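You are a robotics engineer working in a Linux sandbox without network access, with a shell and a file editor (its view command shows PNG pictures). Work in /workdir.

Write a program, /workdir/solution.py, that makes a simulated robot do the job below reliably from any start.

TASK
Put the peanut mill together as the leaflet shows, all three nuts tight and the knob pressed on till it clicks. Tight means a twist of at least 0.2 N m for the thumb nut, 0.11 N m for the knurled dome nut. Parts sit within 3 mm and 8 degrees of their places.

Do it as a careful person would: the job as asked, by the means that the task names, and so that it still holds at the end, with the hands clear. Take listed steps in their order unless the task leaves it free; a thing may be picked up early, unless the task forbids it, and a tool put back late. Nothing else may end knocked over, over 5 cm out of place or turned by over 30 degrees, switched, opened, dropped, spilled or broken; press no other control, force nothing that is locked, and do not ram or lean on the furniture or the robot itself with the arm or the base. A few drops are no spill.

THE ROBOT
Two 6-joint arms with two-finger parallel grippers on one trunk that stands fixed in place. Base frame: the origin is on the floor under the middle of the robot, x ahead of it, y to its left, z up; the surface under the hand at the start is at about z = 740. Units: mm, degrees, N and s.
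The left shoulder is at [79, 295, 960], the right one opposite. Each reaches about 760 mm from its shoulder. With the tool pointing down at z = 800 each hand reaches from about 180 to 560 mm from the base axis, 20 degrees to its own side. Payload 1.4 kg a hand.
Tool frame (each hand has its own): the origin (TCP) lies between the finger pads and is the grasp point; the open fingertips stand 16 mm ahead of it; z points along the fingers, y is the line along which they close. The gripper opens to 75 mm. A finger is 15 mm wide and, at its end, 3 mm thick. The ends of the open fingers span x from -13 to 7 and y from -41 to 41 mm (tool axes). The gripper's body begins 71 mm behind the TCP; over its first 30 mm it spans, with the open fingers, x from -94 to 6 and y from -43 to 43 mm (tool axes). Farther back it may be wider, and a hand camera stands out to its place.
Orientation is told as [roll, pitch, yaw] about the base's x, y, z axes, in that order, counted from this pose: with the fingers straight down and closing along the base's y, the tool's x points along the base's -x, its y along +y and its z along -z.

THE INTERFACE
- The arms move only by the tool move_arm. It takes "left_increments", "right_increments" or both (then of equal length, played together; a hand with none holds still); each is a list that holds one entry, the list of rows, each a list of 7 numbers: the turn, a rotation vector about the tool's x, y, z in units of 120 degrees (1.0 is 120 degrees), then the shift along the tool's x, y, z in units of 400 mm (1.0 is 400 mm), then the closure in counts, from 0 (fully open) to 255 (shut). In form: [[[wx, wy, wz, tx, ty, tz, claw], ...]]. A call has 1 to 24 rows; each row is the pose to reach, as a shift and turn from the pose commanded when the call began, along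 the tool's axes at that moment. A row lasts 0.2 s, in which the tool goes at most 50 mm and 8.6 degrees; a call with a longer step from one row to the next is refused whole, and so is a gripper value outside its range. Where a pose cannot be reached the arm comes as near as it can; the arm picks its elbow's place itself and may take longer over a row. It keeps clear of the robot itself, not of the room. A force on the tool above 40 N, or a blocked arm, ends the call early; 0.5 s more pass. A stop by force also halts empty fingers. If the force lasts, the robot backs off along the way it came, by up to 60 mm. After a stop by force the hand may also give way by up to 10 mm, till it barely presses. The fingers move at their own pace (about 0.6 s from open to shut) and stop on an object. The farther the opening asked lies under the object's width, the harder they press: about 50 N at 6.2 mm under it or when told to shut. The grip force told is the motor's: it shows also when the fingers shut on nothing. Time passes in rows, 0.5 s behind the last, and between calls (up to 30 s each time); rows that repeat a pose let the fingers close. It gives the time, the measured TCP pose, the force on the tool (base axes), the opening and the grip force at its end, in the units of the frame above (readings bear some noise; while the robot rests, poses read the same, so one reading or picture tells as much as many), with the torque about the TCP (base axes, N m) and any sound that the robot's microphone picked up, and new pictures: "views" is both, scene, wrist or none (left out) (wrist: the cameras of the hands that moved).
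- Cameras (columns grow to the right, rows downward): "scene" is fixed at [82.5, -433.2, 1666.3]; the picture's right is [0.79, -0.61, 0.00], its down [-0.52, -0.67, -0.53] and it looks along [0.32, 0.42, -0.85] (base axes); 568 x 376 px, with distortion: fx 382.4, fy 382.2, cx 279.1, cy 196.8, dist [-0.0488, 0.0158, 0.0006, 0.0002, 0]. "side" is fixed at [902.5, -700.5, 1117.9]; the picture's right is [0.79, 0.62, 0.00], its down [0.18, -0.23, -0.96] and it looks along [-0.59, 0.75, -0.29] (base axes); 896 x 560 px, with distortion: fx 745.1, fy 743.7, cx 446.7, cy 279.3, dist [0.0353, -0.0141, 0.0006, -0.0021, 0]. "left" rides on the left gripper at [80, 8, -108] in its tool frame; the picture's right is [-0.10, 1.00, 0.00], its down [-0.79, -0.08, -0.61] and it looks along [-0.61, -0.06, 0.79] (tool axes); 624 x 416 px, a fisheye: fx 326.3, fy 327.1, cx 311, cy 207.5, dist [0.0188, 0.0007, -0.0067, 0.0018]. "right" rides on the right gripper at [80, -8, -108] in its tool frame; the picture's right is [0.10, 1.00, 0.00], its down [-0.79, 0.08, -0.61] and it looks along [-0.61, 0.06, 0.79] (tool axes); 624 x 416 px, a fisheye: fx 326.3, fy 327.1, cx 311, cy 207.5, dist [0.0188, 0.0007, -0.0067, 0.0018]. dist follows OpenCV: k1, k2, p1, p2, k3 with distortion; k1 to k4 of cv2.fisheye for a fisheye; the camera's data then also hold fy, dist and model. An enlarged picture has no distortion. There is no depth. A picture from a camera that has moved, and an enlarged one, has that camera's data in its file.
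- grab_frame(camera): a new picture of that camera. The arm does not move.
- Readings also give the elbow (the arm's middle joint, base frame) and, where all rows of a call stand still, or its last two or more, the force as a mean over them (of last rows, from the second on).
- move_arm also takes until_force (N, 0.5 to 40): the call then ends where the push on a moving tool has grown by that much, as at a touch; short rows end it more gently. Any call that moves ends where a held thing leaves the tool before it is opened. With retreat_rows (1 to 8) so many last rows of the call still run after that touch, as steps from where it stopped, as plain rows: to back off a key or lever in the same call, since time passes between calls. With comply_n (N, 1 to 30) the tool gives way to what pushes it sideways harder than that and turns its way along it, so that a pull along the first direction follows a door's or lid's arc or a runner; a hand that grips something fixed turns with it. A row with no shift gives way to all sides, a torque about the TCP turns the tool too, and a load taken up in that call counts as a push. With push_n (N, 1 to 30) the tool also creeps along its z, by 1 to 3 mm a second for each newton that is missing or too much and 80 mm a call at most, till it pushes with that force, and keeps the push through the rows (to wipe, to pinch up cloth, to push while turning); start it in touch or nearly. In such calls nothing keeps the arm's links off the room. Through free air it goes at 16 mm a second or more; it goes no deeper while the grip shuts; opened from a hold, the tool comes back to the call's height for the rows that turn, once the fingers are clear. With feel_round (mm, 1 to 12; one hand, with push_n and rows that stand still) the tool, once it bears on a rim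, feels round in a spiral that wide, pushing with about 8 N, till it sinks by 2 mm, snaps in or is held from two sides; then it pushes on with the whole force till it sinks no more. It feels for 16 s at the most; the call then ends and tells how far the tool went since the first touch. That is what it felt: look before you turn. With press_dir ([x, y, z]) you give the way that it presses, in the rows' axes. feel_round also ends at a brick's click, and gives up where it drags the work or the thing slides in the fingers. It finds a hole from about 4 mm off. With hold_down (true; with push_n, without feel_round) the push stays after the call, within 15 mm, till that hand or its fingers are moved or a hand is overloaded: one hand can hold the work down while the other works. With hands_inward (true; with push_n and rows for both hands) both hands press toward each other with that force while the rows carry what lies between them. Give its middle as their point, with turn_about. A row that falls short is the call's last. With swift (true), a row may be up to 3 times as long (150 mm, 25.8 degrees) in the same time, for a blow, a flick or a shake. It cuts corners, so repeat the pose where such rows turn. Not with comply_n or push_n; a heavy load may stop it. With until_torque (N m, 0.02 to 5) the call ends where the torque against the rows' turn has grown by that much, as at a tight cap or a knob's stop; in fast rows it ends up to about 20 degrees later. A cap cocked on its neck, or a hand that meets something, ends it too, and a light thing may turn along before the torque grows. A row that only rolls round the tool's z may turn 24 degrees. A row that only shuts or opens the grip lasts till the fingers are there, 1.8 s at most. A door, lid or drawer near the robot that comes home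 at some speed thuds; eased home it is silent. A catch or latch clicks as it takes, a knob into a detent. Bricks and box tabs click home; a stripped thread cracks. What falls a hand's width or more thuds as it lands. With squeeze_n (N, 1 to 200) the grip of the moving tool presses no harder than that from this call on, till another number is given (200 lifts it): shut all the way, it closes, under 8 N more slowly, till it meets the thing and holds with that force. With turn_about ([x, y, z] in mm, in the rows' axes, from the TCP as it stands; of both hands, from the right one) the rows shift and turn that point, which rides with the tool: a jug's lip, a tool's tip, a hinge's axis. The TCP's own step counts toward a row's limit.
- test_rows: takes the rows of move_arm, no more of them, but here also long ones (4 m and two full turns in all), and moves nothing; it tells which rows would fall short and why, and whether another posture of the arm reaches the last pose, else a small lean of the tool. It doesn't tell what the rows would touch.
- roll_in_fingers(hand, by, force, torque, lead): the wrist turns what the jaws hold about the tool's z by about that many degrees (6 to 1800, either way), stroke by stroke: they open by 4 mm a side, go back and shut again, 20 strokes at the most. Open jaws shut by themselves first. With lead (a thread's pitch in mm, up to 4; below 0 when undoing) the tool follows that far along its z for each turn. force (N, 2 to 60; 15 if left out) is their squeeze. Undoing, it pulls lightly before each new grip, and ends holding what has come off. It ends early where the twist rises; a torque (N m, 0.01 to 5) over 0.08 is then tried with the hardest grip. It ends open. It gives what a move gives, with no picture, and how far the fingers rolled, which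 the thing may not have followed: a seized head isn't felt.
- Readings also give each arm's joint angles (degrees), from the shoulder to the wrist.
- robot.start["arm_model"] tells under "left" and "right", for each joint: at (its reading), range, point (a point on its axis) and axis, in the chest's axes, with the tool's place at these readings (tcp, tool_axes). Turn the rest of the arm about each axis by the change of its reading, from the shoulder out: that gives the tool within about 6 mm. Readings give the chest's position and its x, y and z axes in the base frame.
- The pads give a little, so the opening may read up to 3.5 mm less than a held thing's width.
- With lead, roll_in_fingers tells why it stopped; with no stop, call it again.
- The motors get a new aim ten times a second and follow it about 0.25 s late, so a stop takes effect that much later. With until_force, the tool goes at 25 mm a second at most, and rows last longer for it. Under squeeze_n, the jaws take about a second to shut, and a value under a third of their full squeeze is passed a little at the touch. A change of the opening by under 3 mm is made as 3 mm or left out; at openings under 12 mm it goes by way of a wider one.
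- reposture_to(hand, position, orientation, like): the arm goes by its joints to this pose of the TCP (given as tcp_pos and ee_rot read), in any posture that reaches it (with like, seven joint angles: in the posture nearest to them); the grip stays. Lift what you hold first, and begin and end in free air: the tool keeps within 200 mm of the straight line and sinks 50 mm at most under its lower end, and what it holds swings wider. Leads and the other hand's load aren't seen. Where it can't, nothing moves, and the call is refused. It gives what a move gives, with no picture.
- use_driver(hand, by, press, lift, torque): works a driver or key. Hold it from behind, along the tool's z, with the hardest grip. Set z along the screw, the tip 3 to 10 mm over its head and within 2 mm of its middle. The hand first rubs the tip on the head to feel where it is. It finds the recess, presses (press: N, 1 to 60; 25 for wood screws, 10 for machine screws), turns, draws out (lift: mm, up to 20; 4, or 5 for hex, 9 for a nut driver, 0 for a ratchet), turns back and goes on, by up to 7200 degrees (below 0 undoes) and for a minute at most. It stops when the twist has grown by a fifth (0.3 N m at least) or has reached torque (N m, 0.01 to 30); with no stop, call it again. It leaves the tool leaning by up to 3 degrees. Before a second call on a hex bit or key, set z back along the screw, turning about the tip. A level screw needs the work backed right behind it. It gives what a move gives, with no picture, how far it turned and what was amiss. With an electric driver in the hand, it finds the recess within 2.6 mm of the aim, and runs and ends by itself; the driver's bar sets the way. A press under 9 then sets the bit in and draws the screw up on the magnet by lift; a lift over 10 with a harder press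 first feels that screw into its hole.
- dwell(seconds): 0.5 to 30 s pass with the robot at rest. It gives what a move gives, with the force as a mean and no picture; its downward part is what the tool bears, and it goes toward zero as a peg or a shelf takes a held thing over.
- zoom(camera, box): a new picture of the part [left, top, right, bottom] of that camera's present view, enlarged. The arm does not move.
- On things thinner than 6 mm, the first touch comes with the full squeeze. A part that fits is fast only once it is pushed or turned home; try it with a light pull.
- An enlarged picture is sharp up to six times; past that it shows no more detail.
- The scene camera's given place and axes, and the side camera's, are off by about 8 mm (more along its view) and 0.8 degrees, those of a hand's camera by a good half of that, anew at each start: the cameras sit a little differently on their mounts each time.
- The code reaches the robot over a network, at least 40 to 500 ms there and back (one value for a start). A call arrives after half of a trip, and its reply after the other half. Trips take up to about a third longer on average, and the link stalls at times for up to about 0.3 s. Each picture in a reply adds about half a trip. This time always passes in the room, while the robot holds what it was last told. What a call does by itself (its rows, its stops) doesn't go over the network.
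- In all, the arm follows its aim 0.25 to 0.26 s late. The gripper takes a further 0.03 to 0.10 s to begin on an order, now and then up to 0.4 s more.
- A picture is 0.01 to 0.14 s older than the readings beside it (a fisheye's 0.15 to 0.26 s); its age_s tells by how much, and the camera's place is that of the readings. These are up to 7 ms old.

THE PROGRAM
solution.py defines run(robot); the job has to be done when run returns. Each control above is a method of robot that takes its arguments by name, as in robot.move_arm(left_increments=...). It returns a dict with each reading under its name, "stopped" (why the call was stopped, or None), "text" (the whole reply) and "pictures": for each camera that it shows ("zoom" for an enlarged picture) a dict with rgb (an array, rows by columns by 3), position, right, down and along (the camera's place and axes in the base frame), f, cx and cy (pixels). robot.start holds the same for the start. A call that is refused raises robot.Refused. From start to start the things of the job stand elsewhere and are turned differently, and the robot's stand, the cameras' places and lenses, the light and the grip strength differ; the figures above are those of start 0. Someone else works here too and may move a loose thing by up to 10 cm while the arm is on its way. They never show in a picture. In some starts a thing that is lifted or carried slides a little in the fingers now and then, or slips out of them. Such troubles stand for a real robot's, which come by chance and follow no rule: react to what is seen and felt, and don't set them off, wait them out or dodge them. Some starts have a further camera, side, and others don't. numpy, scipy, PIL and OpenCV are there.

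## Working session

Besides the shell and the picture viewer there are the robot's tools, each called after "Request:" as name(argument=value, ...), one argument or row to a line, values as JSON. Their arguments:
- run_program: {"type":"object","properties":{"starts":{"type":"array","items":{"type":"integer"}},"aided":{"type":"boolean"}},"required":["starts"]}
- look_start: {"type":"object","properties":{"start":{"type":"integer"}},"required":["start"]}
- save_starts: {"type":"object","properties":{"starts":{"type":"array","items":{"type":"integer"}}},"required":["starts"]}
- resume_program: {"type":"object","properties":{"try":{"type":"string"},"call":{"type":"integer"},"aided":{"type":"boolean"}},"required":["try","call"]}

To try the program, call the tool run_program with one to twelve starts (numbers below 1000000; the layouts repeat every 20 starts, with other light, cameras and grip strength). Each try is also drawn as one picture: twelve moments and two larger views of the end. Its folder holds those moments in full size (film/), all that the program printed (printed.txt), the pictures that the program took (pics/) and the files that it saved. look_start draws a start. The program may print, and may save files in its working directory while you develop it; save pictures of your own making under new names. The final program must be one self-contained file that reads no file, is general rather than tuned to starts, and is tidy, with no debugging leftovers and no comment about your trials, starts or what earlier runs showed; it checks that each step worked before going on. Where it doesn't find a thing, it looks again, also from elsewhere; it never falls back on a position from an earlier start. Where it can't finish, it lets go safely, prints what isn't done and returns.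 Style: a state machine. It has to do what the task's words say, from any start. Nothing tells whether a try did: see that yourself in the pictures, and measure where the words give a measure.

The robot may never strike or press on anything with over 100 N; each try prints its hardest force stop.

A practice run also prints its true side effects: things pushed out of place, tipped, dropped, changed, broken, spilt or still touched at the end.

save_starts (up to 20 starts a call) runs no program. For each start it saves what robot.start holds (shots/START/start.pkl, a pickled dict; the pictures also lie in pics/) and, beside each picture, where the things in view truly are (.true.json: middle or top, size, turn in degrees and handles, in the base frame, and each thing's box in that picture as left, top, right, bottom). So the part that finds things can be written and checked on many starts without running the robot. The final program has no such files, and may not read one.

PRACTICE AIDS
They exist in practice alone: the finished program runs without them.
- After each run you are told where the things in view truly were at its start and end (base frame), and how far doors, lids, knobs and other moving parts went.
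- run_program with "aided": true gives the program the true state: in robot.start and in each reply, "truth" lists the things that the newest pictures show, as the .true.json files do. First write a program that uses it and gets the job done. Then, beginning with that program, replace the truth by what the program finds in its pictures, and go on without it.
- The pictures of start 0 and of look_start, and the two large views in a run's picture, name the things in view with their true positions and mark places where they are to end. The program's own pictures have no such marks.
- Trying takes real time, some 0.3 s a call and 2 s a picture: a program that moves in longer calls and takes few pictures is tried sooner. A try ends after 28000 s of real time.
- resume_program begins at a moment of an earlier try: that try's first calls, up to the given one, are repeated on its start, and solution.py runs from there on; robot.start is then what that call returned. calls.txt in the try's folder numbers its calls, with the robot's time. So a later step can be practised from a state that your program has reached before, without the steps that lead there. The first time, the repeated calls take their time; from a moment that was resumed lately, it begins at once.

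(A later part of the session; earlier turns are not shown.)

```bash
cd /workdir/dev; cat src/h_plan.py src/c_parts.py; cat x_log.py x_stop.py x_common.py; cat t22.py
```

```text
# ----------------------------------------------------------------------------
# Where the parts go, and how to hold them.
# ----------------------------------------------------------------------------


@dataclass
class Seat:
    """A part's place on its base. The lifts are heights over that place."""

    base: str
    z: float
    entry: float  # the lift at which a close fit begins
    rest: float = 0.0  # the lift at which the hand lets go
    clear: float = 0.0  # the lift that clears the shaft, if that is more than the entry
    x: float = 0.0
    keyed: bool = False  # whether it has to line up with the stand
    loose: float = 0.0  # the lift at which it stays till it is fastened

    @property
    def hover(self):
        return max(self.entry, self.clear) + 14


SEATS = {
    "cup": Seat("stand", 10.5, 3.3),
    "deck": Seat("stand", 70, 46, keyed=True),
    "ring": Seat("deck", 10, 10, rest=1.5),
    "shaft": Seat("deck", 0, 10, clear=30),
    "auger": Seat("shaft", 28, 93),
    "seal": Seat("ring", 10, 10, rest=3, clear=101),
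    "hopper": Seat("stand", 94, 22, clear=97, keyed=True),
    "left nut": Seat("stand", 99.5, 16.5, rest=8, x=POST_X, loose=8),
    "right nut": Seat("stand", 99.5, 16.5, rest=8, x=-POST_X, loose=8),
    "lid": Seat("shaft", 69, 52),
    "spacer": Seat("shaft", 93, 28, rest=3),
    "crank": Seat("shaft", 98, 23),
    "dome": Seat("shaft", 111.2, 9.8, rest=6.3, loose=6),
    "knob": Seat("crank", 5, 17.6, rest=4, x=PIN_X, loose=1.5),
}
REVERSIBLE = ("ring", "auger", "seal", "spacer")


@dataclass
class Hold:
    """The fingers close on a part at `height` on its axis, with the point `pad` (tool x and z)."""

    width: float
    height: float
    pad: tuple
    x: float = 0.0
    squeeze: float = 200.0
    inside: bool = False
    shut: float = 0.0
    roll: float = 0.0  # degrees by which that axis is laid over about the part's x axis
    spins: range = range(0, 360, 15)

    @property
    def point(self):
        return np.array([self.x, 0, self.height])

    def tool(self, spin, tilt):
        """The tool's pose in the part's frame."""
        R = rx(self.roll * DEG) @ tool_axes(spin, tilt)
        return pose(R, self.point - R @ [self.pad[0], 0, self.pad[1]])

    def fits(self, opening):
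        """Whether shut fingers that stand so far apart can be holding the part."""
        return (self.shut if 0 < self.shut < self.width else self.width) - 5 < opening < self.width + 3

    def opening(self, spare):
        return self.width - spare if self.inside else min(self.width + spare, FULL_OPENING)


HOLDS = {
    "post": Hold(16.4, 46, (-2, 3)),
    "pin": Hold(8, 12.5, (0.5, 8)),
    "cup": Hold(52, 38, (-2, 3), squeeze=20),
    "deck": Hold(34, 17.8, (2, 12), inside=True, shut=60),
    "ring": Hold(40, 16.5, (1.5, 11)),
    "shaft": Hold(8, 80, (-2, 3)),
    "auger": Hold(20.4, 16, (0, 9)),
    "seal": Hold(54.3, 2, (4, 12.5), shut=35),
    "hopper": Hold(60.2, 40, (-2, 3)),
    "nut": Hold(27, 10.5, (1, 10.5)),
    "lid": Hold(22, 19.5, (1, 10.5)),
    "spacer": Hold(20, 3, (3, 12)),
    "crank": Hold(21.8, 9, (1.5, 11)),
    "dome": Hold(24.4, 8.5, (1.5, 11.5)),
    "knob": Hold(27.3, 26, (0, 7)),
}
ALONG = range(0, 360, 180)
OTHER_HOLDS = {
    "deck": [Hold(55.6, 12, (1, 10), spins=ALONG)],
    "shaft": [Hold(8, 55, (2, 11))],
    "hopper": [Hold(60.2, 28, (0, 7))],
    "lid": [Hold(60, 9, (2, 11))],
    "crank": [Hold(5, 2.5, (1, 11), x=30, roll=roll, spins=ALONG) for roll in (90, -90)] + [Hold(12, 4, (2, 12), x=30, spins=ALONG)],
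}


def design_pose(scene, thing):
    """Where a fitted part is if all parts under it sit just as they should."""
    if thing is scene.stand:
        return thing.T
    seat = SEATS[thing.name]
    return pose(upright(thing.T)[:3, :3], apply(design_pose(scene, scene.things[seat.base]), [seat.x, 0, seat.z + thing.lift]))


def seat_pose(scene, thing, lift=0.0, spin=0.0):
    """A part's pose over its seat: upright, and in line with the spot where the fit begins."""
    seat = SEATS[thing.name]
    mouth = apply(scene.things[seat.base].T, [seat.x, 0, seat.z + seat.entry])
    return pose(rz(heading(scene.stand.T[:, 0]) + spin), mouth + UP * (lift - seat.entry))


def backed(T, distance, hold=None):
    """A tool pose, drawn back from what it holds."""
    return shifted(T, distance * (0.6 * UP if hold and hold.inside else -T[:3, 2]))


def comfort(arm, *poses):
    """From 0 at the joints' limits to 1 well inside them; below 0 out of reach."""
    return min(min(arm.slack(T) for T in poses) / (35 * DEG), 1.0)


@dataclass
class Grasp:
    score: float
    arm: Arm
    hold: Hold
    tool: np.ndarray  # in the part's frame
    opening: float
    spin: float = 0.0  # of the part on its seat
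    rest: float = 0.0
    stopover: np.ndarray = None  # the pose in which to set the part down if it cannot go to its seat at once


def pick_room(scene, arm, hold, goal, obstacles):
    """The best opening with which to reach round a part, and the gap that is left."""
    shut = scene.clearance(arm, goal, obstacles, hold.width)

    def least(spare):
        gaps = [scene.clearance(arm, backed(goal, d, hold), obstacles, hold.opening(spare)) - d / 15 for d in (0, 12, 25, 45)]
        return min(*gaps, shut, spare / 4)

    return max((round(least(spare), 1), hold.opening(spare)) for spare in (16, 10, 6)) if shut > 0.4 else (shut, 0.0)


def fits_round(thing, hold, tool):
    fingers = carried(tool, gripper_balls(round(hold.width + 3)))
    return hold.inside or (thing.shape.distance(fingers[:, :3]) - fingers[:, 3]).min() > 0.3


def pick_options(scene, thing, T, hold, steepest):
    """All ways to take a part at pose T, with the tool at most `steepest` degrees off the hold's axis, best first."""
    tilts = (30, 35, 40, 45) if hold.inside else [*range(-165, 20, 15), *range(20, 51, 5), *range(60, 181, 10)]
    obstacles, options = scene.bodies(thing) + scene.furniture, []
    for arm, tilt, spin in product(scene.arms, [t for t in tilts if abs(t) <= steepest], hold.spins):
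        goal = T @ hold.tool(spin * DEG, tilt * DEG)
        if goal[2, 2] < -0.5 and (ease := comfort(arm, goal)) > 0:
            ease = min(ease, comfort(arm, backed(goal, 45, hold), shifted(goal, 30 * UP)))
            if ease > 0:
                across = max(-arm.side * goal[1, 3] - 50, 0)
                awkward = abs(tilt - 35) / 25 + 0.5 * abs(arm.joints_for(goal)[5]) + abs(goal[2, 1]) + across / 30
                options.append((3 * ease - awkward, arm, goal))
    for score, arm, goal in best_first(options):
        for rise in (0, 2, 3.5) if fits_round(thing, hold, inv(T) @ goal) else ():
            least, opening = pick_room(scene, arm, hold, shifted(goal, rise * UP), obstacles)
            if least > 0.4:
                yield Grasp(score + least - rise, arm, hold, inv(T) @ shifted(goal, rise * UP), opening)
                break


def plan_seating(scene, thing, grasp):
    """Fills in the best way to bring a part that is held so to its seat. Returns whether there is one."""
    arm, hold, seat = grasp.arm, grasp.hold, SEATS[thing.name]
    obstacles, options = scene.bodies(thing) + scene.furniture, []
    for spin in np.arange(0, 360, 180 if seat.keyed else 15) * DEG:
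        top, bottom = (seat_pose(scene, thing, lift, spin) @ grasp.tool for lift in (seat.hover + 10, seat.rest))
        if (ease := comfort(arm, top)) > 0.15 and (ease := min(ease, comfort(arm, bottom, backed(bottom, 45, hold)))) > 0.15:
            options.append((4 * ease - abs(arm.joints_for(top)[5]), spin, bottom))
    for (score, spin, bottom), drop in product(best_first(options)[:5], np.arange(0, max(seat.entry - seat.rest - 45, 1), 8)):
        if scene.clearance(arm, shifted(bottom, UP * (drop + 3)), obstacles, hold.opening(10)) > 1.5 + 5 * (drop > 0):
            grasp.score, grasp.spin, grasp.rest = grasp.score + score - drop / 10, spin, seat.rest + drop
            return True
    return False


def direct_grasps(scene, thing, T):
    """Grasps that take a part from pose T to its seat."""
    holds = [hold for hold in (HOLDS[thing.kind], *OTHER_HOLDS.get(thing.kind, ())) if not hold.roll]
    for hold in holds:
        found = False
        for grasp in pick_options(scene, thing, T, hold, 100):
            if plan_seating(scene, thing, grasp):
                found = True
                yield grasp
        if found:
            return


def free_spots(scene, arm, thing):
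    """The three best level places with room round them that an arm reaches well."""
    rims, spots = np.vstack([apply(T, shape.rim) for shape, T in scene.bodies(thing)]), []
    for point in shift_grid((100, 400, 0), 25) + scene.between_boards - [20, 0, 0]:
        edge = min(BOARD.flat_distance(apply(inv(board.T), point)) for board in scene.boards)
        point[2] += 9 * (edge < 0)
        over = (rims - point)[rims[:, 2] > point[2] + 2]
        space = min(abs(edge) + 15, (norm(over[:, :2], axis=1) - over[:, 2] / 2).min())
        spots.append((min(space - thing.shape.radius, 55) - abs(norm((point - arm.shoulder)[:2]) - 390) / 5, point))
    return [point for _, point in best_first(spots)[:3]]


def stopovers(scene, thing, grasp, spots, lean):
    """Poses at a lean, best first, in which a part that is held so can be let go just over the table."""
    arm, obstacles, options = grasp.arm, scene.bodies(thing) + scene.furniture, []
    for spin in np.array([0, np.pi]) - heading(grasp.tool[:, 1]) if thing.shape.round else [0.0]:
        T = resting(thing.shape, rx(lean * DEG) @ rz(spin), np.zeros(3), 1.0)
        fingers = carried(T @ grasp.tool, gripper_balls(round(grasp.hold.opening(8))))
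        drop = max(1.2 - (fingers[:, 2] - fingers[:, 3]).min(), 0)
        for spot, yaw in product(spots, np.arange(0, 360, 15) * DEG) if drop < 3 else ():
            place = pose(rz(yaw), spot + drop * UP) @ T
            goal = place @ grasp.tool
            if (ease := comfort(arm, goal, backed(goal, 45, grasp.hold), shifted(goal, 35 * UP))) > 0.1:
                options.append((4 * ease - 0.5 * abs(arm.joints_for(goal)[5]) - drop, place))
    for _, place in best_first(options):
        if scene.clearance(arm, place @ grasp.tool, obstacles, grasp.hold.opening(8), loaded=False) > 0.8:
            yield place


def resting_place(scene, thing, grasp):
    """A pose in which to put a held part back on the table."""
    spots = free_spots(scene, grasp.arm, thing)
    for lean in (95, 75, 55) if thing.kind == "shaft" else (0, 25, -25, 45, -45, 90, -90, 180):
        for place in stopovers(scene, thing, grasp, spots, lean):
            return place
    raise Trouble(f"there is no room to set the {thing.name} down")


def plan_stopover(scene, thing):
    """A grasp that sets a part down so that it falls upright, or failing that, lays it on its side."""
    spots = {arm: free_spots(scene, arm, thing) for arm in scene.arms}
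    grasps = best_first((grasp.score, grasp) for hold in (HOLDS[thing.kind], *OTHER_HOLDS.get(thing.kind, ()))
                        for grasp in pick_options(scene, thing, thing.T, hold, 180))
    leans = [0, 25, -25, 45, -45] + [90, -90, 97] * int(thing.shape.round or thing.T[2, 2] < -0.5)
    for lean, (_, grasp) in product(leans, grasps):
        for place in islice(stopovers(scene, thing, grasp, spots[grasp.arm], lean), 8):
            if abs(lean) < 50 or not thing.shape.round or any(direct_grasps(scene, thing, place)):
                grasp.stopover = place
                return grasp
    raise Trouble(f"no hand can take the {thing.name}")


def plan_grasp(scene, thing, attempt=0):
    """The best grasp that takes a part from where it lies to its seat, or else a step toward it.

    Each further attempt gets another one.
    """
    flipped = thing.T @ about(thing.shape.middle, rx(np.pi))
    poses = [T for T in (thing.T, flipped) if T[2, 2] > -0.3] if thing.kind in REVERSIBLE else [thing.T]
    plans = [(grasp.score, grasp, T) for T in poses for grasp in islice(direct_grasps(scene, thing, T), 30)]
    if not plans:
        return plan_stopover(scene, thing)
    _, grasp, thing.T = best_first(plans)[4 * attempt % len(plans)]
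    return grasp
# ----------------------------------------------------------------------------
# The parts.
# ----------------------------------------------------------------------------

SOFT = None
POST_X = 75.0
POSTS = (-POST_X, POST_X)
PIN_X = 68.3
BOARD = Slab(-110, 110, 280, 12, 0, 9)
POST = [(0, 14), (11, 14, SOFT), (8.2, 19, SOFT), (8.2, 68.5), (7, 70, SOFT), (3.8, 70, SOFT), (3.8, 115, SOFT), (3, 116), (0, 116)]
SHAPES = {
    "stand": Shape([Slab(-100, 100, 110, 14.2, 1, 13.7)] + [Lathe(POST, x) for x in POSTS], [Bore(0, 26.6, 10, 13.7)], 2.0),
    "cup": Shape([Lathe([(0, 0), (26, 0.4), (26, 53.6), (24.1, 53.6), (24, 2, SOFT), (0, 2)])], pitch=2.0, clear=True),
    "deck": Shape([Slab(-89.8, 89.8, 55.6, 12, 0.4, 10.4), Slab(-89.8, 89.8, 55.6, 12, 10.4, 19.8)]
                  + [Lathe([(0, 19), (11.9, 19, SOFT), (11.9, 24), (0, 24)], x) for x in POSTS],
                  [Bore(0, 21, 10, 19.8), Bore(0, 4.5, 0, 10)] + [Bore(x, 4.5, 0, 24) for x in POSTS], 2.0),
    "ring": Shape([Lathe([(14, 0), (20, 0.5), (20, 18.8), (19.1, 20), (14.5, 20), (14, 19, SOFT)])]),
    "shaft": Shape([Lathe([(0, 0), (3.9, 0), (3.9, 10, SOFT), (12.2, 10.5), (5.9, 30, SOFT), (3.95, 30, SOFT), (3.95, 109), (2.95, 109, SOFT), (2.95, 121), (0, 121)])]),
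    "auger": Shape([Lathe([(4.4, 0), (7, 0), (7, 30), (4.4, 30)]), Coil(7.6, 2.6, 6.5, 4, 26)], pitch=0.8),
    "seal": Shape([Lathe([(20.8, 0.5), (27.15, 0.5), (27.15, 3.5), (20.8, 3.5)])], pitch=1.6),
    "hopper": Shape([Lathe([(21, 0), (27, 0), (27, 10, SOFT), (30.1, 26.8, SOFT), (30.1, 50.6), (27.7, 50.6), (28, 26, SOFT)]),
                     Slab(22, 89.2, 25.9, 6.3, 0, 5.1), Slab(-89.2, -22, 25.9, 6.3, 0, 5.1)], [Bore(x, 4.5, 0, 5.1) for x in POSTS], 2.0),
    "nut": Shape([Lathe([(4, 0), (9, 0), (9, 4.8, SOFT), (13.55, 4.8), (13.55, 13.8), (12.6, 15), (4.75, 15)])], pitch=1.0),
    "lid": Shape([Lathe([(4.5, 0), (27, 0), (27, 6.5, SOFT), (30, 6.5), (30, 9.8), (11, 9.8), (11, 24), (4.4, 24)])], pitch=1.6),
    "spacer": Shape([Lathe([(4.4, 0.4), (10.05, 0.4), (10.05, 4.6), (4.4, 4.6)])], pitch=0.8),
    "crank": Shape([Lathe([(0, 0), (10.9, 0), (10.9, 12.1), (0, 12.1)]), Slab(6, 77, 12, 0.5, 0, 5),
                    Lathe([(0, 4), (4, 4, SOFT), (4, 22.6), (0, 22.6)], PIN_X)], [Bore(0, 3.9, 0, 12.1, True)], 1.0),
    "dome": Shape([Lathe([(0, 12), (3.5, 12, SOFT), (3.5, 0), (12.2, 0), (12.2, 11.2), (10.1, 15.2), (5.5, 17.2, SOFT), (0, 18)])], pitch=1.0),
    "knob": Shape([Lathe([(0, 18), (4, 18, SOFT), (4, 0), (10, 0), (13.65, 26, SOFT), (11.1, 34.6), (6, 36.4, SOFT), (0, 37)])], pitch=1.0),
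    "left board": Shape([BOARD, Slab(-8, 18, 26, 1, 8, 19, 20), Slab(-74, -50, 60, 1, 8, 18, -85)], pitch=4.0),
    "right board": Shape([BOARD, Slab(-23.5, -16.5, 26, 1, 8, 18, -105)] + [Slab(x, x + 7.5, 30, 1, 8, 18, -60) for x in (10, 66.5)], pitch=4.0),
}
import zlib
_run=run; STOP=globals().get('STOP'); SAVE=globals().get('SAVE',0)
def tr(t): return brief(TAP.truth.get(t.name))
def att(T): return f"lean {angle_between(T[:3,2],UP)/DEG:.0f} yaw {heading(T[:,0])/DEG:.0f}"
def pack(v):
    p=dict(v.picture); p['rgb']=cv2.imencode('.jpg',p['rgb'],[1,95])[1]
    return dict(pic=p,T=v.frame.T,mount=v.mount,masked=not v.hands,hands=[([k for k in range(80) if k in OPEN and gripper_shape(k) is h][0],f.T) for h,f in v.hands])
OPEN=set()
@after(globals(),'snap')
def _(r,sc,*a,**k): OPEN.update(round(x.opening) for x in sc.arms); r.T0=r.frame.T.copy()
def dump(name,views,**k):
    V=[dict(pack(v),T=v.T0) for v in views]
    pickle.dump(dict(views=V,truth=TAP.truth,things={n:t.T for n,t in JOB.scene.things.items()},**k),open(f'{TAP.n:04d}_{name}.pkl','wb'))
def save():
    sc=JOB.scene; g=JOB.grasp
    pickle.dump(dict(n=TAP.n,truth=TAP.truth,things={n:{k:v for k,v in vars(t).items() if k!='shape'} for n,t in sc.things.items()},
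      arms=[{k:(v.name if isinstance(v,Thing) else vars(v) if isinstance(v,Hold) else v) for k,v in vars(a).items() if k not in('robot','reply','lens')} for a in sc.arms],lens=[{**a.lens,'rgb':None} for a in sc.arms],
      job=(JOB.calibrated,JOB.positioned,JOB.aligned),grasp=g and {**vars(g),'arm':g.arm.name,'hold':vars(g.hold)}),open(f'state_{TAP.n}.pkl','wb'))
for _s in State:
    if _s.name in('DONE','CHOOSE'): continue
    def _w(self,f=getattr(Job,_s.name.lower()),n=_s.name):
        if STOP and STOP(self,n): raise SystemExit
        note('==',n,self.part and self.part.name,'t',round(TAP.time),'cpu',round(time.process_time())); save()
        try: return f(self)
        except self.troubles as e: note('TROUBLE',e); print(TAP.n,end=' '); raise
    setattr(Job,_s.name.lower(),_w)
@after(globals(),'survey')
def _(r,sc,a,*x): dump('survey_'+a.name,r.views)
@after(globals(),'measure')
def _(r,views,kind,point,others):
    m=apply(r[1],SHAPES[kind].middle); c=[t for t in TAP.truth.values() if NAMES.get(t['name'])==kind]; t=min(c,key=lambda t:norm(t['centre']-m),default=None)
    note('measure',kind,round(r[0],2),m.round(),att(r[1]),'|',brief(t)); dump('measure_'+kind,views,kind=kind,point=point,result=r)
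@after(globals(),'plan_grasp')
def _(g,sc,t,*x): note('plan',t.name,g.arm.name,'score',round(g.score,1),'open',g.opening,'tilt',round(angle_between(g.tool[:3,2],-UP)/DEG),'q',(g.arm.joints_for(t.T@g.tool)/DEG).round(),'rest',g.rest,'' if g.stopover is None else 'STOPOVER '+att(g.stopover))
@after(globals(),'locate_stand')
def _(r,sc,*a,**k): note('stand',round(agreement(TAP.matches),2),sc.stand.T[:2,3],att(sc.stand.T),'|',tr(sc.stand))
@after(Sighting,'__init__')
def _(r,s,*a): note('sighting',round(s.agreement,2),s.stand_pose()[:3,3])
@after(globals(),'grip_on')
def _(r,a,h,n,*x):
    if not x: note('grip',n,a.opening)
@after(Job,'fasten')
def _(r,j): t=[p for p in j.parts if p.done][-1]; note('DONE',t.name,tr(t))
def load(robot,run,n):
    S=pickle.load(open(f'/workdir/runs/{run}/state_{n}.pkl','rb')); TAP.n=n; TAP.truth={**S['truth'],**TAP.truth}
    TAP.start={**robot.start,'pictures':{h:{**l,'rgb':np.zeros((416,624,3),np.uint8)} for h,l in zip(('left','right'),S['lens'])}}
    job=Job(TAP); sc=job.scene; job.calibrated,job.positioned,job.aligned=S['job']
    for name,d in S['things'].items(): vars(sc.things[name]).update(d)
    for a,d in zip(sc.arms,S['arms']): vars(a).update(d); a.held=a.held and sc.things[a.held]; a.hold=a.hold and Hold(**a.hold)
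    if g:=S['grasp']: job.grasp=Grasp(**{**g,'arm':sc.arms[g['arm']=='right'],'hold':Hold(**g['hold'])})
    if sc.boards[1].T is not None: sc.charted()
    if MOCK: robot.adopt(sc,S['truth'])
    return job
def run(robot):
    global JOB
    try:
        Tap(robot); R=globals().get('RESUME',{}).get(START); JOB=load(robot,*R) if R else Job(TAP); JOB.run()
    except SystemExit: pass
    except Exception: print(''.join(traceback.format_exc().splitlines(True)[-7:]))
    print('calls',TAP.n,'cpu',round(time.process_time()))
if MOCK:
    ERROR_MEAN[:]=0
    def _near(kind,p): return min([t['T'] for t in TAP.r.things if t['kind']==kind],key=lambda T:norm(T[:3,3]-p))
    def calibrate_camera(*a): pass
    def calibrate_arms(arms,S): return _near('stand',0)
    def stand_near(v,p,r): return 0.5,_near('stand',0)
    def information(*a): return np.eye(6)
    def find_board(v,b,s): b.T=_near(b.name,0)
    def suspects(sc,c,t): return [apply(_near(t.kind,[500,300*(1 if 'left' in t.name else -1),740]),t.shape.middle)]
    def recognise(v,kind,p,*a): return [(0.5,_near(kind,p))]
    def search(views,shape,poses,*a,**k):
        T=poses[len(poses)//2]; return [(1,_near('crank',0) if shape is SHAPES['crank'] and len(poses)>50 else T)]
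STOP=lambda j,n: n=='PICK' or j.attempt>1
import os,pickle,time,sys,traceback
cv2.setNumThreads(1); MOCK=globals().get('MOCK')
np.set_printoptions(precision=2,suppress=True,linewidth=190,legacy='1.25')
START=int(os.getcwd().split('start')[-1].split('_')[0]) if 'start' in os.getcwd() else -1
NAMES={'mill stand':'stand','catch cup':'cup','mill deck':'deck','burr ring':'ring','burr shaft':'shaft','feed auger':'auger','seal ring':'seal','mill hopper':'hopper','hopper lid':'lid','crank spacer':'spacer','mill crank':'crank','thumb nut':'nut','knurled dome nut':'dome','crank knob':'knob','burr board':'left board','crank board':'right board'}
class Tap:
    """wraps robot: counts calls, keeps truth"""
    def __init__(s,robot):
        global TAP; TAP=s
        s.r=robot; s.start=robot.start; s.Refused=robot.Refused; s.n=0; s.truth={}; s.time=0; s.log=open('calls.log','w'); s.out=open('notes.log','w'); s.data=[]; s.take(robot.start)
    def take(s,r):
        s.time=r.get('time_s',s.time)
        for t in r.get('truth') or []:
            n=NAMES.get(t['name'],t['name'])
            if n=='board': n='left board' if 'burr' in t['name'] else 'right board'
            if n=='nut': n='left nut' if t['centre'][1]>s.mid(r) else 'right nut'
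            s.truth[n]=t
    def mid(s,r):
        for t in list(r['truth'])+list(s.truth.values()):
            if t['name']=='mill stand': return t['centre'][1]
        return 0
    def __getattr__(s,k):
        def f(**kw):
            r=getattr(s.r,k)(**kw); s.n+=1; s.take(r)
            extra=[l for l in r['text'].split('\n') if not l.startswith(('left_','right_','chest','time_s','left joints','right joints'))]
            h='left' if 'left_increments' in kw or kw.get('hand')=='left' else 'right'
            if k not in('zoom','grab_frame','test_rows'):
                who=[f.name for f in traceback.extract_stack()[:-1] if f.name not in('play','glide','logged','f')][-3:]
                print(s.n,r.get('time_s'),h[0],'>'.join(who),*[len(b[0]) if 'incr' in a else f'{a}={b}' for a,b in kw.items()],r[h+'_tcp_pos'],r[h+'_ee_rot'],'F',r[h+'_contact_force'],'M',r[h+'_moment'],r[h+'_opening'],r[h+'_grasp_force'],r['stopped'] or '',' / '.join(extra),file=s.log,flush=True)
                if any(extra): note('TEXT',r['stopped'],extra)
            s.extra=extra
            return r
        return f
def note(*a):
    for f in(TAP.out,TAP.log): print('#',TAP.n,*a,file=f,flush=True)
def true_pose(t):
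    sh=SHAPES[NAMES[t['name']]]; R=rz(t['yaw']*DEG); c=np.array(t['centre'])-R@sh.middle; c[2]=t['foot_top_z'][0]; return pose(R,c)
def brief(t): return f"{t['centre']} yaw {t['yaw']} tilt {t['tilt']} z {t['foot_top_z']}".replace('.0','') if t else ''
def overlay(name,matches):
    ims=[]
    for v in {id(m.view):m.view for m in matches}.values():
        im=(255*(v.rgb/255)**0.75).astype(np.uint8)
        for m in matches:
            if m.view is v:
                W,_,_,tr=m.residuals(0.3)
                for u,t in zip(v.project(W),tr): cv2.circle(im,(int(u[0]*16),int(u[1]*16)),12,(0,255,255) if t>0.4 else (255,0,255),-1,cv2.LINE_AA,4)
        ims.append(cv2.copyMakeBorder(im[::-1,::-1],0,max(0,624-im.shape[0]),0,0,0)[:624])
    if ims: cv2.imwrite(name+'.jpg',np.hstack(ims)[...,::-1])
def after(owner,name):
    def deco(g):
        f=owner[name] if isinstance(owner,dict) else getattr(owner,name)
        def logged(*a,**k):
            r=f(*a,**k); g(r,*a,**k); return r
        owner.__setitem__(name,logged) if isinstance(owner,dict) else setattr(owner,name,logged)
    return deco
@after(Arm,'play')
def _(r,a,*x,**k): TAP.data.append((TAP.n,a.name,a.command,a.read,a.force,a.moment))
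@after(globals(),'fit')
def _(r,*x,**k): TAP.matches=r
@after(globals(),'close_look')
def _(r,sc,a,t): overlay(f'{TAP.n:04d}_pre_{t.kind}',TAP.matches); note('close',t.name,round(agreement(TAP.matches),2),t.middle,brief(TAP.truth.get(t.name)))
@after(Gauge,'__init__')
def _(r,g,sc,arms,*x,**k):
    a=g.arm; overlay(f'{TAP.n:04d}_{a.held.kind if a.held else "look"}',TAP.matches); out=[]
    if a.held:
        T=a.T@a.grip; out=['rel',(T-seat_pose(sc,a.held))[:3,3],'lean',T[:2,2]/DEG,'yaw',round(wrap(heading(T[:,0])-heading(sc.stand.T[:,0]),np.pi)/DEG,1),brief(TAP.truth.get(a.held.name))]
    note('gauge',' '.join(f'{t.kind[:3]}{v:.2f}'.replace('0.','.') for t,v in g.agreement.items() if v),'bias',(a.T-inv(a.bias)@a.T)[:3,3].round(1),round(norm(rotvec(a.bias[:3,:3]))/DEG,1),*out)
@after(globals(),'seated')
def _(r,sc,a,t,*x): overlay(f'{TAP.n:04d}_seated_{t.kind}',TAP.matches); note('seated',t.name,r,round(agreement(TAP.matches),2),(t.T-seat_pose(sc,t))[:3,3],t.T[:2,2]/DEG,brief(TAP.truth.get(t.name)))
def add_boards(sc,truth):
    for n,p,o in(('left board','seal',[-62,-85,0]),('right board','spacer',[-20,-105,0])):
        if n not in sc.things: t=truth[p]; R=rz(t['yaw']*DEG); sc.things[n]=Thing(n,n); sc.things[n].T=pose(R,np.r_[t['centre'][:2],740]-R@o)
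if MOCK:
    def adjust(*a): pass
    def agreement(m,f=None): return 0.9
from lib import *
ims=[]
for n,k,i in (40,'deck',0),(42,'deck',1),(53,'deck',0),(42,'dome',0),(40,'crank',0),(50,'crank',1):
    D=load_dump(sorted(glob.glob(f'/workdir/runs/022_start{n}/*measure_{k}.pkl'))[i])
    ims+=[draw(v,[(SHAPES[k],D['result'][1])]) for v in D['views']]
sheet(ims,4,0.62)
```

```bash
cd /workdir/dev; cat src/b_shapes.py | sed -n 1,223p; cat ed.py; ls ../runs/022_start40 | head -60; ls -d ../runs/022*
```

```text
# ----------------------------------------------------------------------------
# Shapes: signed distances for clearance checks, outlines for the cameras.
# ----------------------------------------------------------------------------


def circle_edge(centre, radius, pitch):
    a = np.linspace(0, 2 * np.pi, max(12, int(2 * np.pi * radius / pitch)), endpoint=False)
    return centre + radius * np.c_[np.cos(a), np.sin(a), 0 * a], np.c_[-np.sin(a), np.cos(a), 0 * a]


def line_edge(a, b, pitch):
    a, b = np.asarray(a, float), np.asarray(b, float)
    n = max(1, int(norm(b - a) / pitch))
    return a + np.outer((np.arange(n) + 0.5) / n, b - a), np.tile(unit(b - a), (n, 1))


def join_edges(edges):
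    return np.vstack([e[0] for e in edges]), np.vstack([e[1] for e in edges])


def extruded(flat, z, z0, z1):
    tall = np.abs(z - (z0 + z1) / 2) - (z1 - z0) / 2
    return np.minimum(np.maximum(flat, tall), 0) + np.hypot(np.maximum(flat, 0), np.maximum(tall, 0))


class Lathe:
    """A turned body. Profile points are (radius, z); a third entry marks one that shows no edge."""

    CELL, PAD = 0.125, 6.0

    def __init__(self, profile, x=0.0):
        self.x = x
        self.rz = np.array([p[:2] for p in profile], float)
        self.sharp = [p for p in profile if len(p) == 2 and p[0] > 0]
        self.low = np.array([-self.PAD, self.rz[:, 1].min() - self.PAD])
        self.high = self.rz.max(0) + self.PAD
        mask = np.zeros(((self.high - self.low) / self.CELL + 2).astype(int)[::-1], np.uint8)
        through = np.where(self.rz[:, :1] == 0, self.rz - [self.PAD, 0], self.rz)
        cv2.fillPoly(mask, [np.round((through - self.low) / self.CELL).astype(np.int32)], 1)
        outside, inside = ndimage.distance_transform_edt(1 - mask), ndimage.distance_transform_edt(mask)
        self.table = (outside - np.maximum(inside - 1, 0)) * self.CELL

    def distance(self, P):
        r, z = np.hypot(P[..., 0] - self.x, P[..., 1]), P[..., 2]
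        rc, zc = np.minimum(r, self.high[0]), np.clip(z, self.low[1], self.high[1])
        near = self.table[((zc - self.low[1]) / self.CELL + 0.5).astype(int),
                          ((rc - self.low[0]) / self.CELL + 0.5).astype(int)]
        return near + np.hypot(r - rc, z - zc)

    def creases(self, pitch):
        return [circle_edge([self.x, 0, z], r, pitch) for r, z in self.sharp]

    def silhouettes(self, eye, pitch):
        away, bearing = np.hypot(eye[0] - self.x, eye[1]), np.arctan2(eye[1], eye[0] - self.x)
        edges = []
        for (r0, z0), (r1, z1) in zip(self.rz, self.rz[1:]):
            if z1 - z0 < 0.6 * pitch:
                continue
            cos = (r0 + (r1 - r0) * (eye[2] - z0) / (z1 - z0)) / (away + 1e-9)
            for side in (-1, 1) if abs(cos) < 0.95 else ():
                c, s = rz(bearing + side * np.arccos(cos))[:2, 0]
                edges.append(line_edge([self.x + r0 * c, r0 * s, z0], [self.x + r1 * c, r1 * s, z1], pitch))
        return edges


class Slab:
    """A plate from x0 to x1 with rounded corners."""

    def __init__(self, x0, x1, width, corner, z0, z1, y=0.0):
        self.centre, self.corner, self.z = np.array([(x0 + x1) / 2, y]), corner, (z0, z1)
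        self.half = np.array([(x1 - x0) / 2, width / 2]) - corner

    def flat_distance(self, P):
        a = np.abs(P[..., 0] - self.centre[0]) - self.half[0]
        b = np.abs(P[..., 1] - self.centre[1]) - self.half[1]
        return np.minimum(np.maximum(a, b), 0) + np.hypot(np.maximum(a, 0), np.maximum(b, 0)) - self.corner

    def distance(self, P):
        return extruded(self.flat_distance(P), P[..., 2], *self.z)

    def creases(self, pitch):
        signs = np.array([[1, 1], [-1, 1], [-1, -1], [1, -1], [1, 1]])
        edges = []
        for z, k in product(self.z, range(4)):
            here, there = (np.append(self.centre + s * self.half, z) for s in signs[k:k + 2])
            out = rz((k + 1) * np.pi / 2)[:, 0] * self.corner
            if norm(there - here) > pitch:
                edges.append(line_edge(here + out, there + out, 1.5 * pitch))
            if self.corner > pitch:
                points, tangents = circle_edge(here, self.corner, pitch)
                keep = np.all((points - here)[:, :2] * signs[k] > 0, axis=1)
                edges.append((points[keep], tangents[keep]))
        return edges

    def silhouettes(self, eye, pitch):
        return []


class Bore:
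    """An upright hole, round or with six flats, that is cut out of a shape."""

    def __init__(self, x, radius, z0, z1, hexagon=False):
        self.x, self.radius, self.z, self.hexagon = x, radius, (z0, z1), hexagon

    def distance(self, P):
        return extruded(np.hypot(P[..., 0] - self.x, P[..., 1]) - self.radius, P[..., 2], self.z[0], self.z[1] + 9)

    def creases(self, pitch):
        if not self.hexagon:
            return [circle_edge([self.x, 0, z], self.radius, pitch) for z in self.z]
        corners = [rz((k + 0.5) * np.pi / 3)[:, 0] * self.radius + [self.x, 0, self.z[1]] for k in range(7)]
        return [line_edge(a, b, pitch) for a, b in zip(corners, corners[1:])]


class Coil:
    """A round bead that winds about the z axis."""

    def __init__(self, radius, bead, lead, z0, z1):
        self.radius, self.bead, self.lead, self.z = radius, bead, lead, (z0, z1)
        z = np.linspace(z0, z1, 170)
        a = (z - (z0 + z1) / 2) / lead * 2 * np.pi
        self.spine = np.c_[radius * np.cos(a), radius * np.sin(a), z]
        self.tangents = unit(np.gradient(self.spine, axis=0))

    def distance(self, P):
        phase = sum(self.z) / 2 + np.arctan2(P[..., 1], P[..., 0]) * self.lead / (2 * np.pi)
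        nearest = np.clip(P[..., 2] - wrap(P[..., 2] - phase, self.lead), *self.z)
        return np.hypot(np.hypot(P[..., 0], P[..., 1]) - self.radius, P[..., 2] - nearest) - self.bead

    def creases(self, pitch):
        return []

    def silhouettes(self, eye, pitch):
        out = unit(np.cross(self.tangents, eye - self.spine)) * self.bead
        return [(self.spine + side * out, self.tangents) for side in (-1, 1)]


class Hull:
    """A convex body."""

    def __init__(self, corners):
        self.corners = np.array(corners, float)
        self.planes = np.unique(ConvexHull(self.corners).equations.round(5), axis=0)

    def distance(self, P):
        return (P @ self.planes[:, :3].T + self.planes[:, 3]).max(-1)

    def creases(self, pitch):
        return [(self.corners, self.corners)]


class Shape:
    """Several bodies less some bores. The origin lies under the middle; z is up as assembled."""

    def __init__(self, bodies, bores=(), pitch=1.2, clear=False):
        self.bodies, self.bores, self.pitch, self.clear = bodies, bores, pitch, clear
        points, tangents = join_edges([e for b in [*bodies, *bores] for e in b.creases(pitch)])
        exposed = np.abs(self.distance(points)) < 0.3
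        self.creases = points[exposed], tangents[exposed]
        self.low, self.high = points.min(0), points.max(0)
        self.middle = (self.low + self.high) / 2
        self.round = all(isinstance(body, (Lathe, Coil)) for body in bodies)
        self.radius = norm(points - self.middle, axis=1).max()

    def distance(self, P):
        d = np.minimum.reduce([b.distance(P) for b in self.bodies])
        for bore in self.bores:
            d = np.maximum(d, -bore.distance(P))
        return d

    @cached_property
    def balls(self):
        """Balls (x, y, z, radius) that follow the surface."""
        step = 2 * self.pitch
        axes = [np.linspace(a, b, int((b - a) / step) + 2) for a, b in zip(self.low - [3, 3, 0], self.high + [3, 3, 0])]
        points = np.stack(np.meshgrid(*axes), -1).reshape(-1, 3)
        depth = -self.distance(points)
        return np.c_[points, depth][np.abs(depth - 0.3 * step) < 0.6 * step]

    @cached_property
    def rim(self):
        """Points on which the shape can rest."""
        eyes = 1e4 * np.array([[1, 0, 0], [0.7, 0.7, 0], [0, 1, 0], [-0.7, 0.7, 0]])
        return join_edges([self.creases] + [e for b, eye in product(self.bodies, eyes) for e in b.silhouettes(eye, 3)])[0]

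    def hides(self, points, eye, margin=-0.15):
        """Which of the points this shape hides from the eye (all in its own frame)."""
        hidden = np.zeros(len(points), bool)
        if self.clear:
            return hidden
        rays = unit(eye - points) + 1e-9
        ends = np.stack([(self.low - 2 - points) / rays, (self.high + 2 - points) / rays])
        t, leave = np.maximum(ends.min(0).max(1), 0.4), ends.max(0).min(1)
        live = np.flatnonzero(t < leave)
        stride = 0.4
        while len(live):
            d = self.distance(points[live] + rays[live] * t[live, None])
            hidden[live] = d < margin
            t[live] += np.maximum(d, stride)
            stride = min(stride * 1.35, 3.0)
            live = live[~hidden[live] & (t[live] < leave[live])]
        return hidden

    def outline(self, eye):
        """Points and tangents of the edges that an eye sees."""
        points, tangents = join_edges([self.creases] + [e for b in self.bodies for e in b.silhouettes(eye, self.pitch)])
        seen = ~self.hides(points, eye)
        return points[seen], tangents[seen]


class Squashed:
    """A soft shape that is narrowed along its y axis."""

    def __init__(self, shape, ratio):
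        self.shape, self.scale = shape, np.array([1, ratio, 1])
        self.middle, self.radius, self.pitch, self.round = shape.middle, shape.radius, shape.pitch, True

    def hides(self, points, eye, margin):
        return self.shape.hides(points / self.scale, eye / self.scale, margin)

    def outline(self, eye):
        points, tangents = self.shape.outline(eye / self.scale)
        return points * self.scale, unit(tangents * self.scale)
def path(f): return '/workdir/dev/'+(f if f.startswith(('x_','mock','lib','t')) else 'src/'+f).removesuffix('.py')+'.py'
def sub(f,a,b,n=1):
    s=open(path(f)).read(); assert a in s,(f,a); open(path(f),'w').write(s.replace(a,b) if n==0 else s.replace(a,b,n))
def cut(f,a,b,new):
    s=open(path(f)).read(); i=s.index(a); j=s.index(b,i) if b else len(s); open(path(f),'w').write(s[:i]+new+s[j:])
0078_survey_left.pkl
0084_measure_seal.pkl
0090_measure_nut.pkl
0096_measure_deck.pkl
0101_measure_deck.pkl
0106_measure_deck.pkl
0112_measure_shaft.pkl
0118_measure_ring.pkl
0124_measure_cup.pkl
0130_measure_auger.pkl
0152_survey_right.pkl
0158_measure_hopper.pkl
0165_measure_spacer.pkl
0171_measure_lid.pkl
0177_measure_knob.pkl
0184_measure_nut.pkl
0190_measure_crank.pkl
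0196_measure_dome.pkl
0222_survey_left.pkl
0228_measure_deck.pkl
calls.log
calls.txt
film
film.png
notes.log
pics
printed.txt
solution.py
state_0.pkl
state_196.pkl
state_200.pkl
state_228.pkl
state_56.pkl
../runs/022_start40
../runs/022_start42
../runs/022_start43
../runs/022_start44
../runs/022_start47
../runs/022_start48
../runs/022_start49
../runs/022_start50
../runs/022_start52
../runs/022_start53
../runs/022_start54
../runs/022_start59
```

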